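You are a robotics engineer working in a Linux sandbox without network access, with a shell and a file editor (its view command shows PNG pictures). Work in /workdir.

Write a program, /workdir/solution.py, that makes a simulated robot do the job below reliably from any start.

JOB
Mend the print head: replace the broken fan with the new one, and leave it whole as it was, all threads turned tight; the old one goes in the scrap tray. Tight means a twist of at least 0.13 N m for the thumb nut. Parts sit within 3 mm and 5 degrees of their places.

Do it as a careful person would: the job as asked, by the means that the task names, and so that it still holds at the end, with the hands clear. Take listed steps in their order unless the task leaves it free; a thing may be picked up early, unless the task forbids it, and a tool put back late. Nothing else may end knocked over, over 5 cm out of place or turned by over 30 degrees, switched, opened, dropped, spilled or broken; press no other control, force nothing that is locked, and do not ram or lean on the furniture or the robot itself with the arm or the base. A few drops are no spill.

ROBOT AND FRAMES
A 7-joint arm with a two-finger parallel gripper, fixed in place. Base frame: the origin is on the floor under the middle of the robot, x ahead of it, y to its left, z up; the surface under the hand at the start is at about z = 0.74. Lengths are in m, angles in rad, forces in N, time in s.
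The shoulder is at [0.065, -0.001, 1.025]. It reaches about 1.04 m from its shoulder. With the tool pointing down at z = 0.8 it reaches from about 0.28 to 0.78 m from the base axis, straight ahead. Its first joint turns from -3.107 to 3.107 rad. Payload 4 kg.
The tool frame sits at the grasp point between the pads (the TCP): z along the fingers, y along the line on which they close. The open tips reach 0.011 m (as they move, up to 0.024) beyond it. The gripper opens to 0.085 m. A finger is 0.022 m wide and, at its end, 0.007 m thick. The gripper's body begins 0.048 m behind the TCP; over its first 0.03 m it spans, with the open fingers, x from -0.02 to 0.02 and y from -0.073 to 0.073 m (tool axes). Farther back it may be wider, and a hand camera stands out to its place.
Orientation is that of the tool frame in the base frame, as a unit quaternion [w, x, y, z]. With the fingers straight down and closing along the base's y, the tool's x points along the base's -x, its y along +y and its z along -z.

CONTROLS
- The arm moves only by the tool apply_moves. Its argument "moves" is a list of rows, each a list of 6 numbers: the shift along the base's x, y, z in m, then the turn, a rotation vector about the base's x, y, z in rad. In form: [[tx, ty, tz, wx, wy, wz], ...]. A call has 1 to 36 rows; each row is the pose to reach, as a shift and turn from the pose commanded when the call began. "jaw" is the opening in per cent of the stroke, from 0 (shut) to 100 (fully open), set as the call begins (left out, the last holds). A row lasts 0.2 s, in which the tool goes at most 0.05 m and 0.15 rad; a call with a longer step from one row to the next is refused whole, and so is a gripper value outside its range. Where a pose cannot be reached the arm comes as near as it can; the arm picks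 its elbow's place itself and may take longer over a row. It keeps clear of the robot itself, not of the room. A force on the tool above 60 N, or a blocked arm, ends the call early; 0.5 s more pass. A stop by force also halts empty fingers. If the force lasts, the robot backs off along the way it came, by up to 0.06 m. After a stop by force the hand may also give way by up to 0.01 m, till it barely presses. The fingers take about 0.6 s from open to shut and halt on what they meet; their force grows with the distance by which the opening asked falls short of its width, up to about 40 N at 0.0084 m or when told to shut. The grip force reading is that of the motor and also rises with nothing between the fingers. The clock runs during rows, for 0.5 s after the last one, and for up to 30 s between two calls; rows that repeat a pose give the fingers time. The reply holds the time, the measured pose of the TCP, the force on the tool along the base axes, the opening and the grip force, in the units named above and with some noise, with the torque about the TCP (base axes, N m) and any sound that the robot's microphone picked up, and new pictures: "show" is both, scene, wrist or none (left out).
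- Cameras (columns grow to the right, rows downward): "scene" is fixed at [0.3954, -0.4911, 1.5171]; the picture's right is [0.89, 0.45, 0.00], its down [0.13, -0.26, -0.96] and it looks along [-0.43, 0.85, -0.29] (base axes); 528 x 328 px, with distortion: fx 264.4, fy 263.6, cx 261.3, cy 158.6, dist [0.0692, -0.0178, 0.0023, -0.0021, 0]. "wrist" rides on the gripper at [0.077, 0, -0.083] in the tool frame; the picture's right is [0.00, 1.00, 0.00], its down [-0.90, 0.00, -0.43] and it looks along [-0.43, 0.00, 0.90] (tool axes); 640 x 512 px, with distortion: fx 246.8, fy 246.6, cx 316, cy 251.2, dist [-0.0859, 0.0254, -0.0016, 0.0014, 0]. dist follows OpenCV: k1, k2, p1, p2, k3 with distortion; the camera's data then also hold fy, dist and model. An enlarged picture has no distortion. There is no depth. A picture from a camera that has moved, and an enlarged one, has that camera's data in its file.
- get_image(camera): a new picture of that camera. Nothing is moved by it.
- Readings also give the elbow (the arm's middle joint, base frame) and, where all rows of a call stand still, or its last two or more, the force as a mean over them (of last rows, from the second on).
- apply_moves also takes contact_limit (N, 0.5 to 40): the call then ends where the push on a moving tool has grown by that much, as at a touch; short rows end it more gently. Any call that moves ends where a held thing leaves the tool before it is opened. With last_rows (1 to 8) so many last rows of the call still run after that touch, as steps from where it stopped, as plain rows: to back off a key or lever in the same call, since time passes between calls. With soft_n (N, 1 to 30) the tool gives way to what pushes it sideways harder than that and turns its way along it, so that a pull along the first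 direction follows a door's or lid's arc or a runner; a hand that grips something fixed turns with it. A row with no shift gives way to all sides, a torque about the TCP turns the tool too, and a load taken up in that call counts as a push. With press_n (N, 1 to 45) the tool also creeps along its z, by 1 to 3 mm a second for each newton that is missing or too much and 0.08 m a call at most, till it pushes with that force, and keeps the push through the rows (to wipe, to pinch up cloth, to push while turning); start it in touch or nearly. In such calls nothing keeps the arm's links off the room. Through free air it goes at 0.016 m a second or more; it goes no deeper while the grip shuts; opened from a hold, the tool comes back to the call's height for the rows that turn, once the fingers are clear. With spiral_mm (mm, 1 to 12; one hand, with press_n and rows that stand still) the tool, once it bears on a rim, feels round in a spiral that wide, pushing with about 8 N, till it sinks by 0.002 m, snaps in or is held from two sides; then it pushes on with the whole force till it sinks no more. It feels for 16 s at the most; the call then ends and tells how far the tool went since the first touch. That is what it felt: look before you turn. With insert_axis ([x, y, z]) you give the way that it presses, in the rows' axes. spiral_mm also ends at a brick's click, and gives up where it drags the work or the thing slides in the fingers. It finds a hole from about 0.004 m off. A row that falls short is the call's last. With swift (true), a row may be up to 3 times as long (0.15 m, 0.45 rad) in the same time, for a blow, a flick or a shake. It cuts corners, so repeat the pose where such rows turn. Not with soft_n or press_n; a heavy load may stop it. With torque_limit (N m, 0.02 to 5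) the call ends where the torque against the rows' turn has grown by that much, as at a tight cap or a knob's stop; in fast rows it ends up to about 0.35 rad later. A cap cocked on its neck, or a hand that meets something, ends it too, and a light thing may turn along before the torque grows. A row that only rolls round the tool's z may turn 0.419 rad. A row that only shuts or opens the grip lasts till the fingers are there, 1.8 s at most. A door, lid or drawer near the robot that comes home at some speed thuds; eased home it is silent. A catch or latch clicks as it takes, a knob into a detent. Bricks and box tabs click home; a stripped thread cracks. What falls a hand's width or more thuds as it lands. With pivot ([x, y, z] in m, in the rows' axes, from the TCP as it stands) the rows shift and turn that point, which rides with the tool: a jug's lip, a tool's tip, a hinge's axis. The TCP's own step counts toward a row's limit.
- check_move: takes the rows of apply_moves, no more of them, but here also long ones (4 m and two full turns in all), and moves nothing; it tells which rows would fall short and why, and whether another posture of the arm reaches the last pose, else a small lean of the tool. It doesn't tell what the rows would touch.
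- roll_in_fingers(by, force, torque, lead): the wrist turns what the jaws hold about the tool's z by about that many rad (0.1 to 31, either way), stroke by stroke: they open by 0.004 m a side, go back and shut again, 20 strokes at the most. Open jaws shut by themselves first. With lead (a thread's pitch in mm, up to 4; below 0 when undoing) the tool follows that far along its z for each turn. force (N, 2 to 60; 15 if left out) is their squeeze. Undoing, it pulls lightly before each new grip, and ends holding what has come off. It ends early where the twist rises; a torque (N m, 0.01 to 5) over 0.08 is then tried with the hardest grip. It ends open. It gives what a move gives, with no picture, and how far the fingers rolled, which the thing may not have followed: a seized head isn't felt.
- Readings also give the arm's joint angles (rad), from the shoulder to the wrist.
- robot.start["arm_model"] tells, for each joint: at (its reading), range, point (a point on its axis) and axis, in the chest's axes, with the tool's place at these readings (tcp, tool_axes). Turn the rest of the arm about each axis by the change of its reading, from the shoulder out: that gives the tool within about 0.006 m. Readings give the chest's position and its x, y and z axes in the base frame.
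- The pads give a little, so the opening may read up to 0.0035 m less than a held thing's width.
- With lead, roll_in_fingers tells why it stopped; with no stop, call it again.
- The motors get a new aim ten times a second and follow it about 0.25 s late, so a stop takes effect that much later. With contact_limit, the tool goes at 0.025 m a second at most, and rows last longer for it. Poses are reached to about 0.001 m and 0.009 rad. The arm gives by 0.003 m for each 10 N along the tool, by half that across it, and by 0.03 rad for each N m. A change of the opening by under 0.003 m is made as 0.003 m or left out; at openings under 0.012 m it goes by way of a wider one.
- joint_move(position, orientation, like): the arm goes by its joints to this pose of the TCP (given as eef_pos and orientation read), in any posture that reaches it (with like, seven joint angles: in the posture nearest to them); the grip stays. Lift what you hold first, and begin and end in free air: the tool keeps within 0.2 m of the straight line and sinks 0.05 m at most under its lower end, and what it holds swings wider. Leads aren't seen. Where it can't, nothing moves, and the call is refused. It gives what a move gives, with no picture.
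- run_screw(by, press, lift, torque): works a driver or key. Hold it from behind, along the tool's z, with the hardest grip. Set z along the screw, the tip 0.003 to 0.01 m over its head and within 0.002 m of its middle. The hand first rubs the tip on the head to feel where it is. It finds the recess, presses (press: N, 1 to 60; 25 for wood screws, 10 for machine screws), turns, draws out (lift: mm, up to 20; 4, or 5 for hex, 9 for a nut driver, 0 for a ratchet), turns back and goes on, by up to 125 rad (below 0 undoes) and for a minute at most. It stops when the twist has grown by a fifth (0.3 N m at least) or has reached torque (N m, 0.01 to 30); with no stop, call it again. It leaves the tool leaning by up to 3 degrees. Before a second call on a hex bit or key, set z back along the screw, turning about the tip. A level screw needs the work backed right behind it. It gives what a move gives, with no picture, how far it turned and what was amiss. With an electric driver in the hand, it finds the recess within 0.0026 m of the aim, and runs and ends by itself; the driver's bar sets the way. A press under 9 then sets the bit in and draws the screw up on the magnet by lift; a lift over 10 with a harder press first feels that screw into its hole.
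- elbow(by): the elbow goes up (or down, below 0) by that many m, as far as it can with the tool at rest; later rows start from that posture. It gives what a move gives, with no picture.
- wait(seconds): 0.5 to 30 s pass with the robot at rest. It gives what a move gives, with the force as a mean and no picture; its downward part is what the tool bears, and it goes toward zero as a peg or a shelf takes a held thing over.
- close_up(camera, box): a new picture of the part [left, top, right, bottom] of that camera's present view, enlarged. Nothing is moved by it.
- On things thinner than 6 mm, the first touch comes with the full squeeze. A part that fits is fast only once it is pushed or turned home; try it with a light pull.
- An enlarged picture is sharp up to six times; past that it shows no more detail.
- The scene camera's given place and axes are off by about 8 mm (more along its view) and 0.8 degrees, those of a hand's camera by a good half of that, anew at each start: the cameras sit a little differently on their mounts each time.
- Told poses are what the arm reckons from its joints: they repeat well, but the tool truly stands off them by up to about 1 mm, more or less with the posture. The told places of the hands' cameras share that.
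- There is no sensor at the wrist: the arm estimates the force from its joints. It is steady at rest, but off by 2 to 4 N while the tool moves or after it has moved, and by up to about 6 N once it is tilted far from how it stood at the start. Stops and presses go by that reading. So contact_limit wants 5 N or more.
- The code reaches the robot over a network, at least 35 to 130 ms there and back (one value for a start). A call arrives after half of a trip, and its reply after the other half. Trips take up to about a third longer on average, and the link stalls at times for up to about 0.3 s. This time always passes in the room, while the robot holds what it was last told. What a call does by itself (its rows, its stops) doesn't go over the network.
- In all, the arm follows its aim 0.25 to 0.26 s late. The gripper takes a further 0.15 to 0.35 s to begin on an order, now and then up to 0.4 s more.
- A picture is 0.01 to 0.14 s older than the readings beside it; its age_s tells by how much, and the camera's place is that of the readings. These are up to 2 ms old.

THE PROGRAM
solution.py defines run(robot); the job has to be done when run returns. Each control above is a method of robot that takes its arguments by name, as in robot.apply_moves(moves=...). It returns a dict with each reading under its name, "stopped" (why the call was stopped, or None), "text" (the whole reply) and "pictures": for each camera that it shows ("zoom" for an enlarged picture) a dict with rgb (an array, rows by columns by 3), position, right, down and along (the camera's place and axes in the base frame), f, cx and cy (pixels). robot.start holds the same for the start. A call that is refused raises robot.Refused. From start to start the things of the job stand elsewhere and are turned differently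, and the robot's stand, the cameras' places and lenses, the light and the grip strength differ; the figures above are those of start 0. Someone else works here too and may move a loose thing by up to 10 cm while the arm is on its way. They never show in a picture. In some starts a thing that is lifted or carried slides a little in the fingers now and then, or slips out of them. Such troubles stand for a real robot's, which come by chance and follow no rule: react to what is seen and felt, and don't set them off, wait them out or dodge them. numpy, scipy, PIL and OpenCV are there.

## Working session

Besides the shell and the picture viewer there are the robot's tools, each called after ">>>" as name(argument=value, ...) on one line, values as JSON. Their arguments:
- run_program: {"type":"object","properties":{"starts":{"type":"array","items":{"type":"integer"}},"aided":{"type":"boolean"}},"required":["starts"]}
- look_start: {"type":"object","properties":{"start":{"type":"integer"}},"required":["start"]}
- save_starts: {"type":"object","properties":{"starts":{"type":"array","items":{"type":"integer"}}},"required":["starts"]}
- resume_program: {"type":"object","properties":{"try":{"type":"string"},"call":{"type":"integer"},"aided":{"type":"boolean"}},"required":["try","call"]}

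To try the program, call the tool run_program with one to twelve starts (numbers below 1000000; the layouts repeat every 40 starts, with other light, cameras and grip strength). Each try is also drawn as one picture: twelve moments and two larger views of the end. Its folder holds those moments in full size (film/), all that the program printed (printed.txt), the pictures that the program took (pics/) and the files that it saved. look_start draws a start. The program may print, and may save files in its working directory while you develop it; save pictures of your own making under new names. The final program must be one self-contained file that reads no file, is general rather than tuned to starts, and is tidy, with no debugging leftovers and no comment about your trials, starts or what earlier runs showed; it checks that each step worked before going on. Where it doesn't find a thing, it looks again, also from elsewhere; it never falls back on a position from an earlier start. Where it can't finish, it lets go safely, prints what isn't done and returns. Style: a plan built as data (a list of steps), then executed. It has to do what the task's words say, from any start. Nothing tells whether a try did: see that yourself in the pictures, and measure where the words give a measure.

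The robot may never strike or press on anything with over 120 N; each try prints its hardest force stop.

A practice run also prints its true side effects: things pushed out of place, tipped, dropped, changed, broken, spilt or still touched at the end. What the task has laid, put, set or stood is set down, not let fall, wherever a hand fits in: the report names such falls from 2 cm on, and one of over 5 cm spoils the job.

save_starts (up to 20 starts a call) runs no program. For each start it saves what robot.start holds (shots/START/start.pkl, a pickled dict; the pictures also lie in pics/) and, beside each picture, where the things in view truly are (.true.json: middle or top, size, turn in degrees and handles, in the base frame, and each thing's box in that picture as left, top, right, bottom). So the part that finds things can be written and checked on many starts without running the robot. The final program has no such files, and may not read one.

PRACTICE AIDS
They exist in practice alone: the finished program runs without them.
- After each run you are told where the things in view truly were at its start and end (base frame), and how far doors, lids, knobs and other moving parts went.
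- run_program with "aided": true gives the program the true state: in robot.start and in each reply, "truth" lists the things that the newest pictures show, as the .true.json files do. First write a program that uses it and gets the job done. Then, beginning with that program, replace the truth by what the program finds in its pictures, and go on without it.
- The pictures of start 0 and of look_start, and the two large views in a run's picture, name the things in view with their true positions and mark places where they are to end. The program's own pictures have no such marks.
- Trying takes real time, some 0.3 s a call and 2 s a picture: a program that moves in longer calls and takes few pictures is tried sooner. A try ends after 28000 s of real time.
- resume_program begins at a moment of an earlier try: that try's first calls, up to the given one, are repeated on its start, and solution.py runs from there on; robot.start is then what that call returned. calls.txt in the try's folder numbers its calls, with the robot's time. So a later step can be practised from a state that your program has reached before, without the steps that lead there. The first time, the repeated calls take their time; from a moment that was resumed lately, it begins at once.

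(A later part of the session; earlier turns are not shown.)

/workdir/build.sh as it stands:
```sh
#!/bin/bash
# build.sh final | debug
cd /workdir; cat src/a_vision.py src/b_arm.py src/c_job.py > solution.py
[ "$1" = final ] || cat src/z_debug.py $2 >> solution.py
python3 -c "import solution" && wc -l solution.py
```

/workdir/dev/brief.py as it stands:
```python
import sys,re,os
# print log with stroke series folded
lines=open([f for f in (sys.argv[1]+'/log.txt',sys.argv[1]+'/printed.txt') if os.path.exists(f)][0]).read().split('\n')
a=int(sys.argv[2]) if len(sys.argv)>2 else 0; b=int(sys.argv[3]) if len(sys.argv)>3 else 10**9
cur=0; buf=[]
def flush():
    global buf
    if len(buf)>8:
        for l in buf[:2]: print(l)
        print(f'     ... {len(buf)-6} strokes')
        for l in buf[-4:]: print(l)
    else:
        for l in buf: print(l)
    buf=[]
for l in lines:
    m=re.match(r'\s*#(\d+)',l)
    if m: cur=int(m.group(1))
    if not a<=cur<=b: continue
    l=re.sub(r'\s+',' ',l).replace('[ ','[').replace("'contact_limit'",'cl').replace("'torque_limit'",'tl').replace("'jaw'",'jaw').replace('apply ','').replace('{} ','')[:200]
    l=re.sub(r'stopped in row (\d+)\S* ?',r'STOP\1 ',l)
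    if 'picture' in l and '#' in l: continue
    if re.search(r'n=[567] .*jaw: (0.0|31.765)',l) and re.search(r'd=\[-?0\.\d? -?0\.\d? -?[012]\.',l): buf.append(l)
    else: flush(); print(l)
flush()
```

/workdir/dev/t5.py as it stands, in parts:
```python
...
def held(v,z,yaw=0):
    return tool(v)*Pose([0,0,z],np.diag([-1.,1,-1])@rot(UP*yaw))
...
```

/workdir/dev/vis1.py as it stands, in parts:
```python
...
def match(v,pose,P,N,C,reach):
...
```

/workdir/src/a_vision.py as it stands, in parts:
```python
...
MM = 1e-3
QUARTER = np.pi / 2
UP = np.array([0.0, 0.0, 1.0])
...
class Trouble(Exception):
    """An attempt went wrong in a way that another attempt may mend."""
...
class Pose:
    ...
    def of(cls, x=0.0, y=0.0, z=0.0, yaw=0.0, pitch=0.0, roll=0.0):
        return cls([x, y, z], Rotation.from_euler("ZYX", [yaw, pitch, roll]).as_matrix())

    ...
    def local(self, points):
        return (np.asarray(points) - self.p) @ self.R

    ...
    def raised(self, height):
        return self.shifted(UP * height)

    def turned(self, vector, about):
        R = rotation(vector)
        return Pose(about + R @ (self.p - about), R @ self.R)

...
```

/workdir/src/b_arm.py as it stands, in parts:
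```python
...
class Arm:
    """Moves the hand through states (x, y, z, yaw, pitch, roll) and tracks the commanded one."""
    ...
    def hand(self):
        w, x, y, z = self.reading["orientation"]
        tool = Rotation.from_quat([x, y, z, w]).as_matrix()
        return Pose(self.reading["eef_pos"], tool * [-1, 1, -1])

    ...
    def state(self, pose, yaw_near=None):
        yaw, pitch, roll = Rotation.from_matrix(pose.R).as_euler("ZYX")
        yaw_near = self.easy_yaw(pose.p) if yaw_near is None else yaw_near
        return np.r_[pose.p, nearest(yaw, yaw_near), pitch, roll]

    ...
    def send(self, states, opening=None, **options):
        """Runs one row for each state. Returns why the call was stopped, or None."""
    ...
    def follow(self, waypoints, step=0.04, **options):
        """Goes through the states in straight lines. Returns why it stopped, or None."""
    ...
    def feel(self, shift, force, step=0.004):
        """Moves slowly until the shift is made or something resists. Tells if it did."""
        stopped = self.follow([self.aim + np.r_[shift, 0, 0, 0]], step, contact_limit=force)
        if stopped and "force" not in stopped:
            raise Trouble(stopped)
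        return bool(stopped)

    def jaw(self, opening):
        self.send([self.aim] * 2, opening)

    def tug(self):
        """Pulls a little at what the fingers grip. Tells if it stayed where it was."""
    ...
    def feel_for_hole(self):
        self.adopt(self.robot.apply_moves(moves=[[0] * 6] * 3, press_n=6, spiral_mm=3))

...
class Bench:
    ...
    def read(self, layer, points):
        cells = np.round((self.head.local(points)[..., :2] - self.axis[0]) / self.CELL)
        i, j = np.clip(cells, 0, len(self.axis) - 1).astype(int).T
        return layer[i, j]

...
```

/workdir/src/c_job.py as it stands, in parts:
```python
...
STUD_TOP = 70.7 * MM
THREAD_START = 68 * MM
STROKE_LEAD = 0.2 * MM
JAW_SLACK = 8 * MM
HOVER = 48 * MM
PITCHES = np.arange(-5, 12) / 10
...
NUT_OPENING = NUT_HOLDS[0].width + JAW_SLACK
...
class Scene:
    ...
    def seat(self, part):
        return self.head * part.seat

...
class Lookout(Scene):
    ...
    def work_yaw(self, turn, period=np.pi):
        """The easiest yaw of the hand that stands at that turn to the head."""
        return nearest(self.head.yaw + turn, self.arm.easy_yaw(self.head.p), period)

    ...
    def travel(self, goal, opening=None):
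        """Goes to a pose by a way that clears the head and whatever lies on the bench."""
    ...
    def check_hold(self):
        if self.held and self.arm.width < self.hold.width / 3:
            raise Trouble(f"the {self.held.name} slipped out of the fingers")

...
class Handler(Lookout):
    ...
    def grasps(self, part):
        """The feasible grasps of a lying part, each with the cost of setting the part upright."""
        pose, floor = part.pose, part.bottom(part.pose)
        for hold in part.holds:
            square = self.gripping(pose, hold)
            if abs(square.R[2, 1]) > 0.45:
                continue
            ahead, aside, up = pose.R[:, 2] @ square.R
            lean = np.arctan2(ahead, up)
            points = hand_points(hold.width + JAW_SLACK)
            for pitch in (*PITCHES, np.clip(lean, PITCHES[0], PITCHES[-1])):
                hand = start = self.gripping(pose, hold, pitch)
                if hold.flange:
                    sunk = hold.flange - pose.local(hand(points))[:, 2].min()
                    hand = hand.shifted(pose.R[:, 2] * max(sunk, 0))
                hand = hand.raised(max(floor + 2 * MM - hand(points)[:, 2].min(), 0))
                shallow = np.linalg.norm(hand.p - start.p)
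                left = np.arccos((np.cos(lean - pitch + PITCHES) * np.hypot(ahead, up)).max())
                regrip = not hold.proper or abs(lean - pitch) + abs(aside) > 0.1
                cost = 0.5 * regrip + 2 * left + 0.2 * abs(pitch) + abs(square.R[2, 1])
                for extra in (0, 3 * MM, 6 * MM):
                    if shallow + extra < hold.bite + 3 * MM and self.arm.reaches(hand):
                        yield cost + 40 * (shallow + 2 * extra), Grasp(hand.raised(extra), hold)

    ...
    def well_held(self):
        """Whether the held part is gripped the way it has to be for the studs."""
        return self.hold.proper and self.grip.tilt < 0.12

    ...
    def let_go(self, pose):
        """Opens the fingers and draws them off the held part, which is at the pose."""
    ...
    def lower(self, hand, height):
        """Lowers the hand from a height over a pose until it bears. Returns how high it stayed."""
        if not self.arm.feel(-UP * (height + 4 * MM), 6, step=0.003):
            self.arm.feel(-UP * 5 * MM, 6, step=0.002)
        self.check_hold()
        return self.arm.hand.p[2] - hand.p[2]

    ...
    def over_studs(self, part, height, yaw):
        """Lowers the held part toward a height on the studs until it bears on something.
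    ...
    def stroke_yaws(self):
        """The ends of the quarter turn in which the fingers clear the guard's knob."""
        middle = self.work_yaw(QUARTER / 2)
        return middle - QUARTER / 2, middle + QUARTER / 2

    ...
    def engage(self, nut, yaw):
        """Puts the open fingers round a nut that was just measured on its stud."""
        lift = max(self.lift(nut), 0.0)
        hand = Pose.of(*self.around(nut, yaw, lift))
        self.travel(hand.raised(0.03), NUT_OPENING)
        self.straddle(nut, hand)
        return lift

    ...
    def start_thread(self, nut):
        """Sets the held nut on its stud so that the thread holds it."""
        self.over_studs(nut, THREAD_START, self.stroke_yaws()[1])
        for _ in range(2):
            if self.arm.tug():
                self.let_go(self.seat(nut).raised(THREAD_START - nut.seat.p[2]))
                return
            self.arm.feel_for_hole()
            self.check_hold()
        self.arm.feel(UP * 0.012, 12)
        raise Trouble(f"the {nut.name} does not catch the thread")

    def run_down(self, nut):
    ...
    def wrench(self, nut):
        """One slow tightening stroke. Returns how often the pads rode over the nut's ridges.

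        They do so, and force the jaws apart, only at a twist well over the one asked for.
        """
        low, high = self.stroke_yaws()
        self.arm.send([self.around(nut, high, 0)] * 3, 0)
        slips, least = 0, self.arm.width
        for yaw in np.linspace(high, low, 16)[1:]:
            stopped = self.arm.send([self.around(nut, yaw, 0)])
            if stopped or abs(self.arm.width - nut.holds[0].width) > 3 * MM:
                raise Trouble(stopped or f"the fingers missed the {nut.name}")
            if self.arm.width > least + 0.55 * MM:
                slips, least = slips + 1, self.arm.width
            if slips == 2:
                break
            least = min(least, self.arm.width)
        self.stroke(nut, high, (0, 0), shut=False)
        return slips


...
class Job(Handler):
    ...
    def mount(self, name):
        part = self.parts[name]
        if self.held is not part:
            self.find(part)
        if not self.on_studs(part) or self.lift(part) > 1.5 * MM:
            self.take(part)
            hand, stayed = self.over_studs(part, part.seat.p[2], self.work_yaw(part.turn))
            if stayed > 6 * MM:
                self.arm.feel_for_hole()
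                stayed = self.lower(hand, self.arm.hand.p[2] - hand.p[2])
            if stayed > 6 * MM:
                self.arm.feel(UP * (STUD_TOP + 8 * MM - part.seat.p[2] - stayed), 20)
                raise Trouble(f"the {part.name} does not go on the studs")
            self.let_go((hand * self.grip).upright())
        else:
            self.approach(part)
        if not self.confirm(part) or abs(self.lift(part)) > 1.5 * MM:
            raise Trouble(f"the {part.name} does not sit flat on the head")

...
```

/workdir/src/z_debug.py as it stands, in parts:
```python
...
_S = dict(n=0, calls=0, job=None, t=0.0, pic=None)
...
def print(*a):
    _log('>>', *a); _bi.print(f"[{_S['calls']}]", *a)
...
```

```bash
cd /workdir && python3 - <<'E'
def sub(p, pairs):
    s=open(p).read()
    for a,b in pairs:
        assert s.count(a)==1,(a,s.count(a))
        s=s.replace(a,b)
    open(p,'w').write(s)
sub('src/b_arm.py',[('''        stopped = self.follow([self.aim + np.r_[shift, 0, 0, 0]], step, contact_limit=force)
        if stopped and "force" not in stopped:
            raise Trouble(stopped)
        return bool(stopped)
''','''        stopped = self.follow([self.aim + np.r_[shift, 0, 0, 0]], step, contact_limit=force)
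        if stopped and "force" not in stopped:
            raise Trouble(stopped)
        lagging = (self.aim[:3] - self.hand.p) @ shift > 2.5 * MM * np.linalg.norm(shift)
        if lagging:
            self.send([np.r_[self.hand.p, self.aim[3:]]])
        return bool(stopped) or lagging
''')])
sub('src/c_job.py',[
("THREAD_START = 68 * MM\nSTROKE_LEAD = 0.2 * MM\n","THREAD_START = 67.3 * MM\nSTROKE = np.radians(80)\nSTROKE_LEAD = 0.2 * MM\n"),
("left = np.arccos((np.cos(lean - pitch + PITCHES) * np.hypot(ahead, up)).max())","left = np.hypot(abs((lean - pitch + PITCHES + np.pi) % (2 * np.pi) - np.pi).min(), aside)"),
('''        """The ends of the quarter turn in which the fingers clear the guard's knob."""
        middle = self.work_yaw(QUARTER / 2)
        return middle - QUARTER / 2, middle + QUARTER / 2''','''        """The ends of the stroke in which the fingers clear the guard's knob."""
        middle = self.work_yaw(QUARTER / 2)
        return middle - STROKE / 2, middle + STROKE / 2'''),
("self.travel(hand.raised(0.03), NUT_OPENING)","self.travel(hand.raised(0.02), NUT_OPENING)"),
('''        self.over_studs(nut, THREAD_START, self.stroke_yaws()[1])
        for _ in range(2):
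            if self.arm.tug():
                self.let_go(self.seat(nut).raised(THREAD_START - nut.seat.p[2]))
                return
            self.arm.feel_for_hole()
            self.check_hold()
        self.arm.feel(UP * 0.012, 12)
        raise Trouble(f"the {nut.name} does not catch the thread")
''','''        _, stayed = self.over_studs(nut, THREAD_START, self.stroke_yaws()[1])
        if stayed > 1.2 * MM:
            self.arm.feel_for_hole()
        start = Pose.of(*self.arm.aim)
        turns = [start.turned(-UP * angle, self.seat(nut).p) for angle in np.linspace(0, STROKE, 12)]
        stopped = self.arm.send([self.arm.state(pose.raised(-0.8 * MM)) for pose in turns])
        self.check_hold()
        if stopped or not self.arm.tug():
            self.arm.feel(UP * 0.012, 12)
            raise Trouble(f"the {nut.name} does not catch the thread")
        self.let_go(self.seat(nut).raised(THREAD_START - nut.seat.p[2]))
'''),
('''            if stayed > 6 * MM:
                self.arm.feel_for_hole()
                stayed = self.lower(hand, self.arm.hand.p[2] - hand.p[2])
            if stayed > 6 * MM:
                self.arm.feel(UP * (STUD_TOP + 8 * MM - part.seat.p[2] - stayed), 20)
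''','''            length = STUD_TOP - part.seat.p[2]
            if stayed > 0.6 * length:
                self.arm.feel_for_hole()
                stayed = self.lower(hand, self.arm.hand.p[2] - hand.p[2])
            if stayed > 0.6 * length:
                self.arm.feel(UP * 0.012, 20)
'''),
("for yaw in np.linspace(high, low, 16)[1:]:","for yaw in np.linspace(high, low, 14)[1:]:"),
])
E
cat > dev/drop.py <<'E'

# ---- dev only: forced drops
import zlib as _z
_D = dict(rng=None, left=0)
_follow0 = Arm.follow
def _follow(self, waypoints, step=0.04, **o):
    j = _S['job']
    if _D['rng'] is None:
        _D['rng'] = np.random.default_rng(_z.crc32(j.eye.first.image.tobytes()) + SALT); _D['left'] = DROPS; _D['done'] = {}
    rng = _D['rng']
    if j.held and len(waypoints) > 1 and _D['left'] > 0 and j.well_held() and _D['done'].get(j.held.name, 0) < PER_PART and rng.random() < CHANCE:
        _D['left'] -= 1; _D['done'][j.held.name] = _D['done'].get(j.held.name, 0) + 1
        k = rng.integers(1, len(waypoints) + 1)
        _follow0(self, waypoints[:k], step, **o)
        if rng.random() < WILD:
            a = self.aim + [0, 0, 0.04, 0, 0, 0]; b = a + [0, 0, 0, 0, rng.uniform(0.6, 1.1), 0]
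            _follow0(self, [a, b], step)
        print(f'(forced drop of the {j.held.name} at {j.head.local((self.hand * j.grip).p) * 1e3})')
        self.send([self.aim] * 3, self.width + 0.02); self.send([self.aim + [0, 0, .015, 0, 0, 0]] * 2); self.send([self.aim] * 2, 0)
        self.aim = self.aim; return 'the held thing left the tool'
    return _follow0(self, waypoints, step, **o)
Arm.follow = _follow
SALT, DROPS, PER_PART, CHANCE, WILD = 1, 6, 2, 0.6, 0.3
E
./build.sh debug
```

```text
1634 solution.py
```

>>> run_program(starts=[2,36,9,10,24,35], aided=true)

```text
start 2: the program ran to its end; ended at 1105 s after 678 calls; force stops 0; side effects: none; picture: runs/020_start2/film.png
truly, at the start (base frame, m): new fan middle [0.068, 0.623, 0.747], turned 37.0 degrees; fan guard middle [0.445, 0.389, 0.807], turned -45.0 degrees; thumb nut middle [0.417, 0.389, 0.809], turned -45.0 degrees; thumb nut middle [0.474, 0.389, 0.809], turned -45.0 degrees; broken fan middle [0.445, 0.389, 0.791], turned -45.0 degrees; scrap tray top [0.27, 0.571, 0.744], turned 58.0 degrees; scrap tray middle [0.27, 0.571, 0.754], turned 58.0 degrees
truly, at the end (base frame, m): new fan middle [0.445, 0.39, 0.791], turned 45.0 degrees; fan guard middle [0.446, 0.389, 0.807], turned -45.0 degrees; thumb nut middle [0.417, 0.389, 0.809], turned -26.0 degrees; thumb nut middle [0.474, 0.389, 0.809], turned -134.0 degrees; broken fan middle [0.27, 0.571, 0.751], turned 24.0 degrees; scrap tray top [0.27, 0.571, 0.744], turned 58.0 degrees; scrap tray middle [0.27, 0.571, 0.754], turned 58.0 degrees; print head leaflet middle [0.46, 0.758, 0.873], turned -41.0 degrees
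[162] take off the rear thumb nut: the rear nut slipped out of the fingers
[678] The print head is mended.

start 36: the program ran to its end; ended at 1033 s after 672 calls; force stops 0; side effects: none; picture: runs/020_start36/film.png
truly, at the start (base frame, m): new fan middle [0.484, 0.482, 0.747], turned -174.0 degrees; fan guard middle [0.657, 0.318, 0.807], turned -45.0 degrees; thumb nut middle [0.629, 0.318, 0.809], turned -45.0 degrees; thumb nut middle [0.686, 0.318, 0.809], turned -45.0 degrees; broken fan middle [0.657, 0.318, 0.791], turned -45.0 degrees; scrap tray top [0.314, 0.558, 0.744], turned -59.0 degrees
truly, at the end (base frame, m): new fan middle [0.658, 0.319, 0.791], turned 135.0 degrees; fan guard middle [0.658, 0.318, 0.807], turned -45.0 degrees; thumb nut middle [0.629, 0.318, 0.809], turned 128.0 degrees; thumb nut middle [0.686, 0.318, 0.809], turned -161.0 degrees; broken fan middle [0.314, 0.558, 0.751], turned -28.0 degrees; scrap tray top [0.314, 0.558, 0.744], turned -59.0 degrees; print head leaflet middle [0.632, 0.651, 0.873], turned -49.0 degrees; scrap tray middle [0.314, 0.558, 0.754], turned -59.0 degrees
[160] take off the rear thumb nut: stopped in row 8: the held thing left the tool; the commanded pose is now the measured one
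[258] screw on the front thumb nut: the front nut has shifted in the fingers
[672] The print head is mended.

start 9: the program ran to its end; ended at 1042 s after 676 calls; force stops 0; side effects: none; picture: runs/020_start9/film.png
truly, at the start (base frame, m): new fan middle [0.469, 0.316, 0.747], turned 90.0 degrees; fan guard middle [0.54, -0.09, 0.807], turned -90.0 degrees; thumb nut middle [0.52, -0.07, 0.809], turned -90.0 degrees; thumb nut middle [0.56, -0.11, 0.809], turned -90.0 degrees; broken fan middle [0.54, -0.09, 0.791], turned -90.0 degrees; scrap tray top [0.617, 0.156, 0.744], turned -165.0 degrees; scrap tray middle [0.617, 0.156, 0.754], turned -165.0 degrees
truly, at the end (base frame, m): new fan middle [0.54, -0.09, 0.791], turned 90.0 degrees; fan guard middle [0.54, -0.09, 0.807], turned -89.0 degrees; thumb nut middle [0.52, -0.07, 0.809], turned -90.0 degrees; thumb nut middle [0.56, -0.11, 0.809], turned 17.0 degrees; broken fan middle [0.619, 0.156, 0.751], turned 167.0 degrees; scrap tray top [0.617, 0.156, 0.744], turned -165.0 degrees; scrap tray middle [0.617, 0.156, 0.754], turned -165.0 degrees; print head leaflet middle [0.826, 0.137, 0.873], turned -85.0 degrees
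[252] screw on the front thumb nut: the front nut does not catch the thread
[676] The print head is mended.

start 10: the program ran to its end; ended at 1185 s after 735 calls; force stops 0; side effects: none; picture: runs/020_start10/film.png
truly, at the start (base frame, m): new fan middle [0.553, 0.467, 0.747], turned -75.0 degrees; fan guard middle [0.622, 0.354, 0.807], turned -45.0 degrees; thumb nut middle [0.594, 0.354, 0.809], turned -45.0 degrees; thumb nut middle [0.651, 0.354, 0.809], turned -45.0 degrees; broken fan middle [0.622, 0.354, 0.791], turned -45.0 degrees; scrap tray top [0.364, 0.631, 0.744], turned -149.0 degrees
truly, at the end (base frame, m): new fan middle [0.623, 0.354, 0.791], turned -136.0 degrees; fan guard middle [0.623, 0.353, 0.807], turned -46.0 degrees; thumb nut middle [0.594, 0.354, 0.809], turned 9.0 degrees; thumb nut middle [0.651, 0.354, 0.809], turned 104.0 degrees; broken fan middle [0.364, 0.632, 0.751], turned -113.0 degrees; scrap tray top [0.364, 0.632, 0.744], turned -149.0 degrees; print head leaflet middle [0.63, 0.664, 0.873], turned -50.0 degrees; scrap tray middle [0.364, 0.632, 0.754], turned -149.0 degrees
[234] put the fan guard back: the guard has shifted in the fingers
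[254] put the fan guard back: the guard has shifted in the fingers
[363] screw on the rear thumb nut: the rear nut has shifted in the fingers
[735] The print head is mended.

start 24: the program ran to its end; ended at 971 s after 546 calls; force stops 0; side effects: none; picture: runs/020_start24/film.png
truly, at the start (base frame, m): new fan middle [0.493, 0.437, 0.747], turned 94.0 degrees; fan guard middle [0.622, 0.354, 0.807], turned -45.0 degrees; thumb nut middle [0.594, 0.354, 0.809], turned -45.0 degrees; thumb nut middle [0.651, 0.354, 0.809], turned -45.0 degrees; broken fan middle [0.622, 0.354, 0.791], turned -45.0 degrees; scrap tray top [0.452, 0.6, 0.744], turned -7.0 degrees
truly, at the end (base frame, m): new fan middle [0.622, 0.354, 0.791], turned 135.0 degrees; fan guard middle [0.622, 0.353, 0.807], turned -45.0 degrees; thumb nut middle [0.594, 0.354, 0.809], turned 17.0 degrees; thumb nut middle [0.651, 0.354, 0.809], turned -11.0 degrees; broken fan middle [0.454, 0.602, 0.751], turned -165.0 degrees; scrap tray top [0.452, 0.6, 0.744], turned -7.0 degrees; scrap tray middle [0.452, 0.6, 0.754], turned -7.0 degrees
[546] The print head is mended.

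start 35: the program ran to its end; ended at 942 s after 581 calls; force stops 0; side effects: none; picture: runs/020_start35/film.png
truly, at the start (base frame, m): new fan middle [0.316, 0.616, 0.747], turned -135.0 degrees; fan guard middle [0.587, 0.318, 0.807], turned -45.0 degrees; thumb nut middle [0.558, 0.318, 0.809], turned -45.0 degrees; thumb nut middle [0.615, 0.318, 0.809], turned -45.0 degrees; broken fan middle [0.587, 0.318, 0.791], turned -45.0 degrees; scrap tray top [0.44, 0.402, 0.744], turned 105.0 degrees; scrap tray middle [0.44, 0.402, 0.754], turned 105.0 degrees
truly, at the end (base frame, m): new fan middle [0.587, 0.319, 0.791], turned -135.0 degrees; fan guard middle [0.586, 0.319, 0.807], turned -45.0 degrees; thumb nut middle [0.558, 0.318, 0.809], turned -101.0 degrees; thumb nut middle [0.615, 0.318, 0.809], turned -94.0 degrees; broken fan middle [0.438, 0.403, 0.751], turned -44.0 degrees; scrap tray top [0.44, 0.402, 0.744], turned 105.0 degrees; scrap tray middle [0.44, 0.402, 0.754], turned 105.0 degrees; print head leaflet middle [0.61, 0.674, 0.873], turned -58.0 degrees
[581] The print head is mended.
```

```bash
cd /workdir && cat > dev/ev.py <<'E'
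import sys,re
# vision and planning events only
for run in sys.argv[1].split(','):
    print('#####',run); cur=0
    a=int(sys.argv[2]) if len(sys.argv)>2 else 0; b=int(sys.argv[3]) if len(sys.argv)>3 else 10**9
    for l in open(f'runs/{run}/log.txt'):
        m=re.match(r'\s*#(\d+)',l)
        if m: cur=int(m.group(1)); continue
        if a<=cur<=b and 'mount [' not in l and 'HEAD' not in l: print(cur,re.sub(r'\s+',' ',l).replace('[ ','[').replace('array','')[:230])
E
python3 dev/ev.py 020_start2 155 200; python3 dev/ev.py 020_start36 155 275;python3 dev/ev.py 020_start10 222 380; python3 dev/brief.py runs/020_start9 240 266
```

```text
##### 020_start2
162 >> take off the rear thumb nut: the rear nut slipped out of the fingers 
166  glimpse v020 NUT at [53.4 74.3 25.3] share=0.92 merit=28 [48.6 69.3 27.9] yaw=38.6 tilt=76.5 
167  glimpse v021 NUT at [-418.5 -114.1 22.2] share=0.63 merit=10 [-428.1 -107.6 16.5] yaw=54.1 tilt=49.7 
168  glimpse v022 NUT at [-433.6 -109.1 22.2] share=0.70 merit=12 [-428.2 -107.6 16.6] yaw=55.0 tilt=49.7 
169  glimpse v023 NUT at [-404.4 -86.4 7.4] share=0.46 merit=4 [-407.4 -86.4 1.7] yaw=43.4 tilt=11.9 
170  glimpse v024 NUT at [-110.1 2.2 20.3] share=1.00 merit=34 [-112.8 1.1 21.8] yaw=-134.5 tilt=169.4 
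175  examine [24, 25, 26] NUT share=0.89 merit=62 [-116.6 -0.1 -0. ] yaw=39.0 tilt=1.2 centre=[-116.7 -0.1 7.5] | truth [(([-117.6, -1.3, 5.3]), 0), (([53. , 72.5, 27.4]), 90)] 
175 == take off the fan guard (t=396, call 175) 
177  fit v027 GUARD share=0.89 [0.8 -0.2 58.5] yaw=0.2 tilt=1.4 
182  putting guard at [-132. 72. 0.] yaw-easy=-1.00 pitch=-0.00 part tilt=0.00 
185  fit v029 GUARD share=0.80 [-132.8 73.1 55.7] yaw=0.1 tilt=0.8 in hand [-0.8 -0.4 -27.1] tilt=1.2 (was [-0.2 0.3 -29.1]) 
185  putting guard at [-132. 72. 0.] yaw-easy=-1.00 pitch=-0.02 part tilt=0.00 
190  fit v030 GUARD share=0.90 [-132.8 72.4 0.1] yaw=-0.2 tilt=0.0 
190 == put the broken fan in the scrap tray (t=419, call 190) 
192  fit v031 OLD_FAN share=0.94 [0.3 0. 44.1] yaw=-0.1 tilt=0.4 
196  putting broken fan at [-253.6 5.3 4.1] yaw-easy=0.76 pitch=0.00 part tilt=0.00 
198  fit v032 TRAY share=0.97 [-252.3 6.5 0.1] yaw=103.0 tilt=0.1 
199  fit v033 OLD_FAN share=0.94 [-252.9 5.5 78.8] yaw=68.4 tilt=0.3 in hand [0.5 1.1 -23.2] tilt=0.4 (was [-0.3 0.3 -23.1]) 
199  putting broken fan at [-252.4 6.5 4.1] yaw-easy=0.76 pitch=0.01 part tilt=0.00 
##### 020_start36
156  putting rear nut at [-120. -56. -0.] yaw-easy=-0.78 pitch=0.00 part tilt=0.00 
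159  fit v020 NUT share=0.94 [-120.2 -57.2 53.8] yaw=-141.3 tilt=0.7 in hand [0.9 0.7 -26.9] tilt=0.8 (was [0. 0. -25.9]) 
159  putting rear nut at [-120. -56. -0.] yaw-easy=0.71 pitch=-0.01 part tilt=0.00 
160 >> take off the rear thumb nut: stopped in row 8: the held thing left the tool; the commanded pose is now the measured one 
164  glimpse v022 NUT at [-252. -11.6 22.4] share=0.68 merit=10 [-253.3 -19.9 20.7] yaw=32.9 tilt=103.1 
165  glimpse v023 NUT at [-250.4 0.2 22.4] share=0.58 merit=8 [-246.8 9. 27.3] yaw=-137.7 tilt=110.6 
166  glimpse v024 NUT at [-245.2 -21.6 22.4] share=0.60 merit=11 [-252.1 -20.5 25.2] yaw=38.3 tilt=107.0 
167  glimpse v025 NUT at [-115.7 -47.6 7.5] share=1.00 merit=37 [-116.6 -47.4 -0.5] yaw=45.9 tilt=2.4 
168  glimpse v026 NUT at [-116.1 1. 20.4] share=1.00 merit=34 [-114.9 0.8 18.2] yaw=-132.9 tilt=178.1 
173  examine [25, 27, 28] NUT share=1.00 merit=112 [-116.6 -47.2 0.2] yaw=38.6 tilt=1.2 centre=[-116.6 -47. 7.7] | truth [(([-116.1, 0.9, 7. ]), 0), (([-117.2, -47.2, 7. ]), 0)] 
173 == take off the fan guard (t=378, call 173) 
175  fit v029 GUARD share=0.92 [-1. -0.2 58.7] yaw=0.3 tilt=1.5 
182  putting guard at [-180. -80. 0.] yaw-easy=-0.77 pitch=0.00 part tilt=0.00 
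185  fit v031 GUARD share=0.87 [-177.9 -79.8 55.8] yaw=-0.1 tilt=1.4 in hand [-1.5 0.9 -28.2] tilt=1.5 (was [0.3 -0.2 -29.7]) 
185  putting guard at [-180. -80. 0.] yaw-easy=-0.77 pitch=-0.03 part tilt=0.00 
190  fit v032 GUARD share=0.90 [-180.4 -79.4 0.2] yaw=-0.5 tilt=0.0 
190 == put the broken fan in the scrap tray (t=402, call 190) 
192  fit v033 OLD_FAN share=0.93 [-0.1 -0. 43.7] yaw=0.2 tilt=0.1 
196  putting broken fan at [-414.3 -73.7 3.2] yaw-easy=-0.07 pitch=-0.00 part tilt=0.00 
198  fit v034 TRAY share=0.94 [-412.1 -76. -0.2] yaw=166.3 tilt=0.5 
199  fit v035 OLD_FAN share=1.00 [-414. -73.9 78.4] yaw=17.0 tilt=0.3 in hand [0.4 0.6 -22.5] tilt=0.3 (was [-0.2 0.7 -22.9]) 
199  putting broken fan at [-412.2 -76.1 3.8] yaw-easy=-0.07 pitch=-0.00 part tilt=0.00 
205  fit v036 TRAY share=0.98 [-412. -75.7 0.3] yaw=166.4 tilt=0.6 
206  fit v037 OLD_FAN share=1.00 [-411.5 -75.8 3.9] yaw=17.0 tilt=0.0 
206 == put the new fan on the studs (t=426, call 206) 
206  grasp new fan w=50 yaw-easy=0.81 pitch=0.00 roll=-0.00 part tilt=0.00 
208  fit v038 NEW_FAN share=1.00 [-238.7 -8.5 0.1] yaw=50.6 tilt=0.0 
208  grasp new fan w=50 yaw-easy=0.81 pitch=0.00 roll=0.00 part tilt=0.00 
217  fit v039 NEW_FAN share=0.91 [0. -0. 84.2] yaw=0.3 tilt=0.3 in hand [-0.3 0.6 -23.9] tilt=0.2 (was [0.2 1. -23.5]) 
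223  fit v040 NEW_FAN share=0.94 [-0. 0.2 43.8] yaw=-0.1 tilt=0.1 
223 == put the fan guard back (t=449, call 223) 
223  grasp guard w=14 yaw-easy=-0.78 pitch=-0.00 roll=0.00 part tilt=0.00 
225  fit v041 GUARD share=0.91 [-180.3 -79.3 0.4] yaw=-0.5 tilt=0.0 
225  grasp guard w=14 yaw-easy=-0.78 pitch=-0.00 roll=0.00 part tilt=0.00 
231  fit v042 GUARD share=0.80 [-1.3 0.2 83.1] yaw=0.8 tilt=1.1 in hand [1.4 -0. -30.7] tilt=1.0 (was [0.2 0.9 -29.4]) 
241  fit v043 GUARD share=0.94 [0.3 -0.2 59. ] yaw=0.2 tilt=2.0 
241 == screw on the front thumb nut (t=473, call 241) 
241  grasp front nut w=19 yaw-easy=-0.80 pitch=0.00 roll=-0.00 part tilt=0.00 
243  fit v044 NUT share=1.00 [-115. 1.3 0.5] yaw=-38.3 tilt=0.1 
243  grasp front nut w=19 yaw-easy=-0.82 pitch=0.00 roll=-0.00 part tilt=0.00 
249  fit v045 NUT share=0.46 [-23.3 -26.8 79. ] yaw=10.1 tilt=2.5 in hand [7.2 -1.6 -31.1] tilt=2.6 (was [0. 0.7 -25.3]) 
249  putting front nut at [-116. 8. -0.] yaw-easy=1.01 pitch=0.00 part tilt=0.00 
252  fit v047 NUT share=0.42 [-108.3 4. 52.5] yaw=66.4 tilt=1.1 in hand [8.4 1.7 -27.6] tilt=0.9 (was [0. 0.7 -25.3]) 
252  putting front nut at [-116. 8. -0.] yaw-easy=1.01 pitch=0.00 part tilt=0.00 
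258  fit v048 NUT share=0.98 [-112.8 8.3 0.1] yaw=63.9 tilt=0.0 
258 >> screw on the front thumb nut: the front nut has shifted in the fingers 
259  grasp front nut w=19 yaw-easy=-0.86 pitch=0.00 roll=-0.00 part tilt=0.00 
261  fit v049 NUT share=0.98 [-113.2 8.4 0.3] yaw=65.9 tilt=0.0 
261  grasp front nut w=19 yaw-easy=-0.83 pitch=0.00 roll=0.00 part tilt=0.00 
269  fit v050 NUT share=0.96 [-19.9 -20.8 83.9] yaw=115.2 tilt=0.8 in hand [0.9 0.7 -26. ] tilt=0.3 (was [0.3 0.8 -25.8]) 
##### 020_start10
226  fit v035 GUARD share=0.62 [-5. -4.9 71.3] yaw=2.2 tilt=15.9 in hand [6.8 -0.7 -42.2] tilt=15.9 (was [-0.2 -0.5 -29.4]) 
226  putting guard at [-252. -72. 0.] yaw-easy=-0.98 pitch=0.28 part tilt=0.01 
229  fit v037 GUARD share=0.80 [-250.2 -70.5 61.2] yaw=0.9 tilt=12.7 in hand [2.3 -0.5 -36.9] tilt=3.2 (was [6.8 -0.7 -42.2]) 
229  putting guard at [-252. -72. 0.] yaw-easy=-0.97 pitch=0.05 part tilt=0.01 
234  fit v038 GUARD share=0.89 [-252.1 -71.3 0.3] yaw=0.2 tilt=0.0 
234 >> put the fan guard back: the guard has shifted in the fingers 
235  grasp guard w=14 yaw-easy=-0.97 pitch=-0.00 roll=-0.00 part tilt=0.00 
237  fit v039 GUARD share=0.89 [-252. -71.4 0.1] yaw=0.3 tilt=0.0 
237  grasp guard w=14 yaw-easy=-0.97 pitch=-0.00 roll=-0.00 part tilt=0.00 
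246  fit v040 GUARD share=0.65 [-4. -5.4 72.4] yaw=2.3 tilt=15.7 in hand [6.2 -0.9 -41.7] tilt=15.9 (was [-0.3 -1. -29.3]) 
246  putting guard at [-252. -72. 0.] yaw-easy=-0.98 pitch=0.28 part tilt=0.00 
249  fit v042 GUARD share=0.77 [-249.6 -69.9 66. ] yaw=0.4 tilt=14.0 in hand [0.1 -0.6 -30.8] tilt=2.0 (was [6.2 -0.9 -41.7]) 
249  putting guard at [-252. -72. 0.] yaw-easy=-0.97 pitch=0.03 part tilt=0.00 
254  fit v043 GUARD share=0.89 [-251.9 -71.6 0.1] yaw=-0.3 tilt=0.0 
254 >> put the fan guard back: the guard has shifted in the fingers 
255  grasp guard w=14 yaw-easy=-0.98 pitch=-0.00 roll=-0.00 part tilt=0.00 
257  fit v044 GUARD share=0.90 [-251.9 -71.7 0.1] yaw=-0.3 tilt=0.1 
257  grasp guard w=14 yaw-easy=-0.98 pitch=-0.00 roll=-0.00 part tilt=0.00 
264  fit v045 GUARD share=0.78 [-2.3 -0.5 81.7] yaw=0.6 tilt=3.3 in hand [1.9 -1. -32.7] tilt=3.5 (was [-0.1 -0.2 -29.6]) 
275  fit v046 GUARD share=0.89 [0.6 -0.3 58.9] yaw=0.4 tilt=2.0 
275 == screw on the front thumb nut (t=543, call 275) 
275  grasp front nut w=19 yaw-easy=-0.79 pitch=0.00 roll=-0.00 part tilt=0.00 
277  fit v047 NUT share=1.00 [-119.5 -42.5 0.3] yaw=-135.7 tilt=0.1 
277  grasp front nut w=19 yaw-easy=0.81 pitch=0.00 roll=0.00 part tilt=0.00 
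277  grasp front nut w=19 yaw-easy=0.81 pitch=0.00 roll=0.00 part tilt=0.00 
279  fit v048 NUT share=1.00 [-119.5 -42.2 0.4] yaw=-134.9 tilt=0.1 
279  grasp front nut w=19 yaw-easy=-0.74 pitch=0.00 roll=-0.00 part tilt=0.00 
279  grasp front nut w=19 yaw-easy=-0.74 pitch=0.00 roll=-0.00 part tilt=0.00 
281  fit v049 NUT share=1.00 [-119.5 -42.5 0.6] yaw=-134.8 tilt=0.1 
281  grasp front nut w=19 yaw-easy=-0.74 pitch=0.00 roll=-0.00 part tilt=0.00 
287  fit v050 NUT share=0.97 [-19.9 -19.9 83.7] yaw=-95.3 tilt=1.1 in hand [0.9 -0.3 -27. ] tilt=0.8 (was [0.5 -0.4 -25.5]) 
299  fit v051 NUT share=0.97 [-19.8 -20. 67.2] yaw=0.1 tilt=0.3 
343  fit v052 NUT share=0.97 [-19.9 -19.9 64.1] yaw=0.1 tilt=0.4 
343 == screw on the rear thumb nut (t=676, call 343) 
343  grasp rear nut w=19 yaw-easy=0.07 pitch=0.00 roll=0.00 part tilt=0.00 
345  fit v053 NUT share=1.00 [-176.3 -27.1 -0.1] yaw=-67.2 tilt=0.1 
345  grasp rear nut w=19 yaw-easy=-0.18 pitch=0.00 roll=0.00 part tilt=0.00 
354  fit v054 NUT share=0.45 [18.9 11.4 79.4] yaw=-64.6 tilt=1.2 in hand [8.4 -2.5 -30.7] tilt=1.2 (was [0. -1.3 -25.9]) 
354  putting rear nut at [-120. -40. -0.] yaw-easy=0.94 pitch=0.00 part tilt=0.01 
357  fit v056 NUT share=0.47 [-113.5 -45.1 42.7] yaw=-8.3 tilt=3.9 in hand [8.1 -1.8 -38.1] tilt=4.1 (was [0. -1.3 -25.9]) 
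357  putting rear nut at [-120. -40. -0.] yaw-easy=0.94 pitch=0.00 part tilt=0.01 
363  fit v057 NUT share=0.50 [-120.8 -41.5 -0. ] yaw=-10.3 tilt=0.0 
363 >> screw on the rear thumb nut: the rear nut has shifted in the fingers 
367  fit v059 NUT share=0.39 [-121.4 -41.6 0. ] yaw=47.2 tilt=0.0 
368  fit v060 NUT share=0.36 [-390. 2. -0.] yaw=42.0 tilt=0.0 
369  fit v061 NUT share=0.37 [33.6 -17. 0. ] yaw=47.3 tilt=0.0 
372  glimpse v063 NUT at [2. 11.5 70.3] share=0.57 merit=9 [-16.2 8.2 86.9] yaw=-135.8 tilt=170.0 
373  glimpse v064 NUT at [4.5 -12.3 70.3] share=0.67 merit=14 [-4.3 -13.2 77.7] yaw=70.7 tilt=150.9 
374  glimpse v065 NUT at [-118.8 -40.6 7.5] share=0.83 merit=23 [-115.9 -34. 14. ] yaw=51.4 tilt=90.3 
375  glimpse v066 NUT at [-21.6 65.4 36.4] share=0.62 merit=9 [-14.1 63. 35.3] yaw=-0.2 tilt=85.6 
376  glimpse v067 NUT at [-12.5 12.8 70.3] share=0.53 merit=8 [-12. 25.8 73.3] yaw=62.4 tilt=88.7 
 #240 489s n=2 d=[-0. 0.2 -0. ] -> [-119.9 0.8 46.2] w=27.3 F=[-0.6, 0.7, 0.2] Tz=0.03 j3=-0.1 j7=-0.9 
 #241 490s n=2 d=[-0. 0.2 -0. ] -> [-121.1 1.5 46.1] w=27.3 F=[-1.2, -0.1, 1.0] Tz=0.05 j3=-0.1 j7=-0.9 
 #242 492s n=5 d=[0. -0. -20.] {cl: 8} -> [-120.5 0.8 26.5] w=27.3 F=[0.1, 0.9, 0.6] Tz=-0.04 j3=-0.1 j7=-0.9 
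 #243 493s n=2 d=[0. 0. 0.] {jaw: 0.0} -> [-120.5 0.7 26.4] w=19.9 F=[0.1, 0.9, 0.6] Tz=-0.04 j3=-0.1 j7=-0.9 
 #244 494s n=4 d=[0. 0. 10.] {cl: 20} -> [-120.4 0.7 36.8] w=19.9 F=[0.8, 0.4, -0.7] Tz=-0.03 j3=-0.1 j7=-0.9 
 #245 497s n=8 d=[-21.3 -100.5 74.6] -> [-20.5 -20.3 111.1] w=19.9 F=[-0.4, 1.1, -1.6] Tz=-0.14 j3=-0.3 j7=-0.1 
 fit v042 NUT share=1.00 [-20.3 -20.6 84.2] yaw=-111.3 tilt=1.2 in hand [0.3 0.1 -26.9] tilt=1.1 (was [-0.2 0.1 -26.1])
 #247 498s n=2 d=[1.1 -0.2 -7.4] -> [-20. -19.1 103.4] w=19.9 F=[-0.2, 1.8, 0.3] Tz=0.19 j3=-0.3 j7=-0.1 
 #248 500s n=6 d=[0. 0. -13.4] {cl: 6} -> [-19.7 -19.4 95.2] w=19.9 F=[-1.6, 0.2, 1.1] Tz=0.11 j3=-0.3 j7=-0.1 STOP6 the force on the tool changed by as much a 
 #249 502s n=12 d=[-0.9 -0.3 -0.8] -> [-19.3 -20.2 94.2] w=19.9 F=[-1.3, -1.5, 0.2] Tz=0.06 j3=0.1 j7=-1.2 
 #250 504s n=2 d=[0. 0. 2.5] -> [-19.9 -20.2 96.9] w=19.9 F=[0.9, -1.0, 0.3] Tz=-0.04 j3=0.1 j7=-1.2 
 #251 504s n=1 d=[0. 0. -2.5] -> [-19.5 -20.4 94.5] w=19.9 F=[-1.3, -0.5, 1.0] Tz=-0.03 j3=0.1 j7=-1.2 
 #252 506s n=5 d=[0. 0. 12.] {cl: 12} -> [-20.2 -19.7 106.1] w=19.9 F=[0.3, 0.7, 0.6] Tz=0.03 j3=0.1 j7=-1.2 
>> screw on the front thumb nut: the front nut does not catch the thread
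 #253 507s n=3 d=[-0. -0.3 20. ] -> [-19.4 -20.3 126.1] w=19.9 F=[-0.6, -0.4, -1.3] Tz=-0.04 j3=0.1 j7=-1.2 
 #254 511s n=14 d=[1.1 1.1 -14.8] -> [-20.3 -19.1 111.4] w=19.9 F=[0.9, -0.4, 0.8] Tz=0.07 j3=-0.3 j7=-0.1 
 fit v043 NUT share=1.00 [-20.2 -19.5 84.4] yaw=-112.0 tilt=1.3 in hand [-0.1 0. -26.9] tilt=2.4 (was [0.3 0.1 -26.9])
 #256 512s n=2 d=[0.2 -0.2 -7.9] -> [-20.3 -18.9 104. ] w=19.9 F=[-0.3, 1.0, 0.6] Tz=0.1 j3=-0.3 j7=-0.1 
 #257 514s n=6 d=[0. 0. -13.4] {cl: 6} -> [-19.7 -19.2 93.5] w=19.9 F=[-0.4, 1.5, 1.9] Tz=0.11 j3=-0.3 j7=-0.1 STOP6 the force on the tool changed by as much a 
 #258 516s n=12 d=[-0.9 -0.6 -0.8] -> [-18.6 -20.5 93.2] w=19.9 F=[0.3, -1.3, 3.1] Tz=0.14 j3=0.1 j7=-1.2 
 #259 518s n=2 d=[0. 0. 2.5] -> [-18.6 -20.5 93.2] w=19.9 F=[1.9, -2.2, -3.4] Tz=0.11 j3=0.1 j7=-1.2 
 #260 518s n=1 d=[0. 0. -2.5] -> [-18.6 -20.5 93.2] w=19.9 F=[0.7, -2.2, 0.3] Tz=0.11 j3=0.1 j7=-1.2 
 #261 520s n=2 d=[0. 0. 0.] {jaw: 32.824} -> [-19.1 -20.3 92.9] w=27.5 F=[1.1, 0.8, -0.5] Tz=-0.04 j3=0.1 j7=-1.2 
 #262 521s n=5 d=[0.1 -1.9 48. ] -> [-16.8 -20.1 140.7] w=27.5 F=[-0.3, 0.2, -0.9] Tz=-0.09 j3=0.1 j7=-1.2 
 #263 524s n=13 d=[0. 3. 0.6] {jaw: 32.235} -> [-20.2 -20.1 140.7] w=27.5 F=[0.0, 0.0, 0.1] Tz=-0.08 j3=-0.2 j7=0.0 
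 fit v044 NUT share=1.00 [-20. -20. 67.] yaw=0.1 tilt=0.2
 #265 526s n=3 d=[0. -0.1 -28.1] {jaw: 32.235} -> [-20. -20.3 113.3] w=27.5 F=[0.2, -0.2, 0.8] Tz=0.02 j3=-0.2 j7=-0.1 
 #266 527s n=2 d=[0.1 0. -0.1] -> [-20. -20.2 113.5] w=27.5 F=[0.3, -0.2, 0.9] Tz=0.02 j3=-0.2 j7=-0.1 
```

```bash
cd /workdir && cat > dev/tight.py <<'E'
import sys,re,glob
for run in sorted(glob.glob(f'runs/{sys.argv[1]}*')):
    t=open(run+'/log.txt').read()
    for m in re.finditer(r'== tighten the (\w+).*?(?===|\Z)',t,re.S):
        body=m.group(0); out=[]; cur=None
        for l in body.split('\n'):
            w=re.search(r' w=([\d.]+)',l)
            if not w: continue
            w=float(w.group(1))
            if w<23:
                if cur is None: cur=[]; out.append(cur)
                cur.append(w)
            else: cur=None
        lo=min([min(c) for c in out]) if out else 0
        z=re.findall(r'NUT share=\S+ \[.*? ([\d.]+) *\]',body)
        print(run[5:],m.group(1),z,lo,' '.join(''.join(str(round((w-lo)/0.38)) for w in c) for c in out))
E
python3 dev/tight.py 020
```

```text
020_start10 front ['64.'] 18.6 33333333333333 44444444444444 33333333333333 00000000000000 33333333333333 44444444444444 44444444444444 33333333334432 33222000002222 20222222333333
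020_start10 rear ['64.3'] 18.6 44333333333333 44444444444444 33333333333333 22222222222222 33322000000002 32234432234
020_start2 front ['64.8', '63.2'] 19.2 2 1 0 1 2 1 0 11111100000000 11111111111111 22222222222222 22222222222222 00000000000112 12210012210012
020_start2 rear ['64.1'] 18.9 33333333333333 22222222222222 11111111111111 22222222221111 22222222222222 33333333333333 22222222222222 00000111111223 23321123321123
020_start24 front ['63.9'] 18.9 22222222222222 11111111111111 22222222222222 33333333333333 22222222222222 11111111111111 21110011112333 3321123321123
020_start24 rear ['63.4'] 18.9 11000111123321 220223321123
020_start35 front ['63.3'] 18.7 22222222222222 22222200222222 22222222222222 223322223
020_start35 rear ['64.'] 18.7 22222222222222 22222222222222 22222222222222 33333333333333 33333222222222 22222222222222 22222202222223
020_start36 front ['64.4'] 18.9 33333333333333 22222222222221 11111111111111 22222222222222 33333333333333 33333333333333 11111111111111 2111101111223
020_start36 rear ['64.3'] 18.9 22222222222222 33333333333333 22222222222222 11000000000000 22222222222211 22222222222222 33333333333333 22222222222222 11111111111000 2221110111223
020_start9 front ['64.2'] 18.9 22222222222222 11111111111111 22222222222222 33333333333333 33333333333333 11111111111111 22111111111111 22222222222222 33333211001111 1112233202
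020_start9 rear ['64.'] 18.9 11111111111111 22222222222222 33333333333333 33333333333333 11111111111111 22111111111111 22222222222222 33333332101111 111223321123
```

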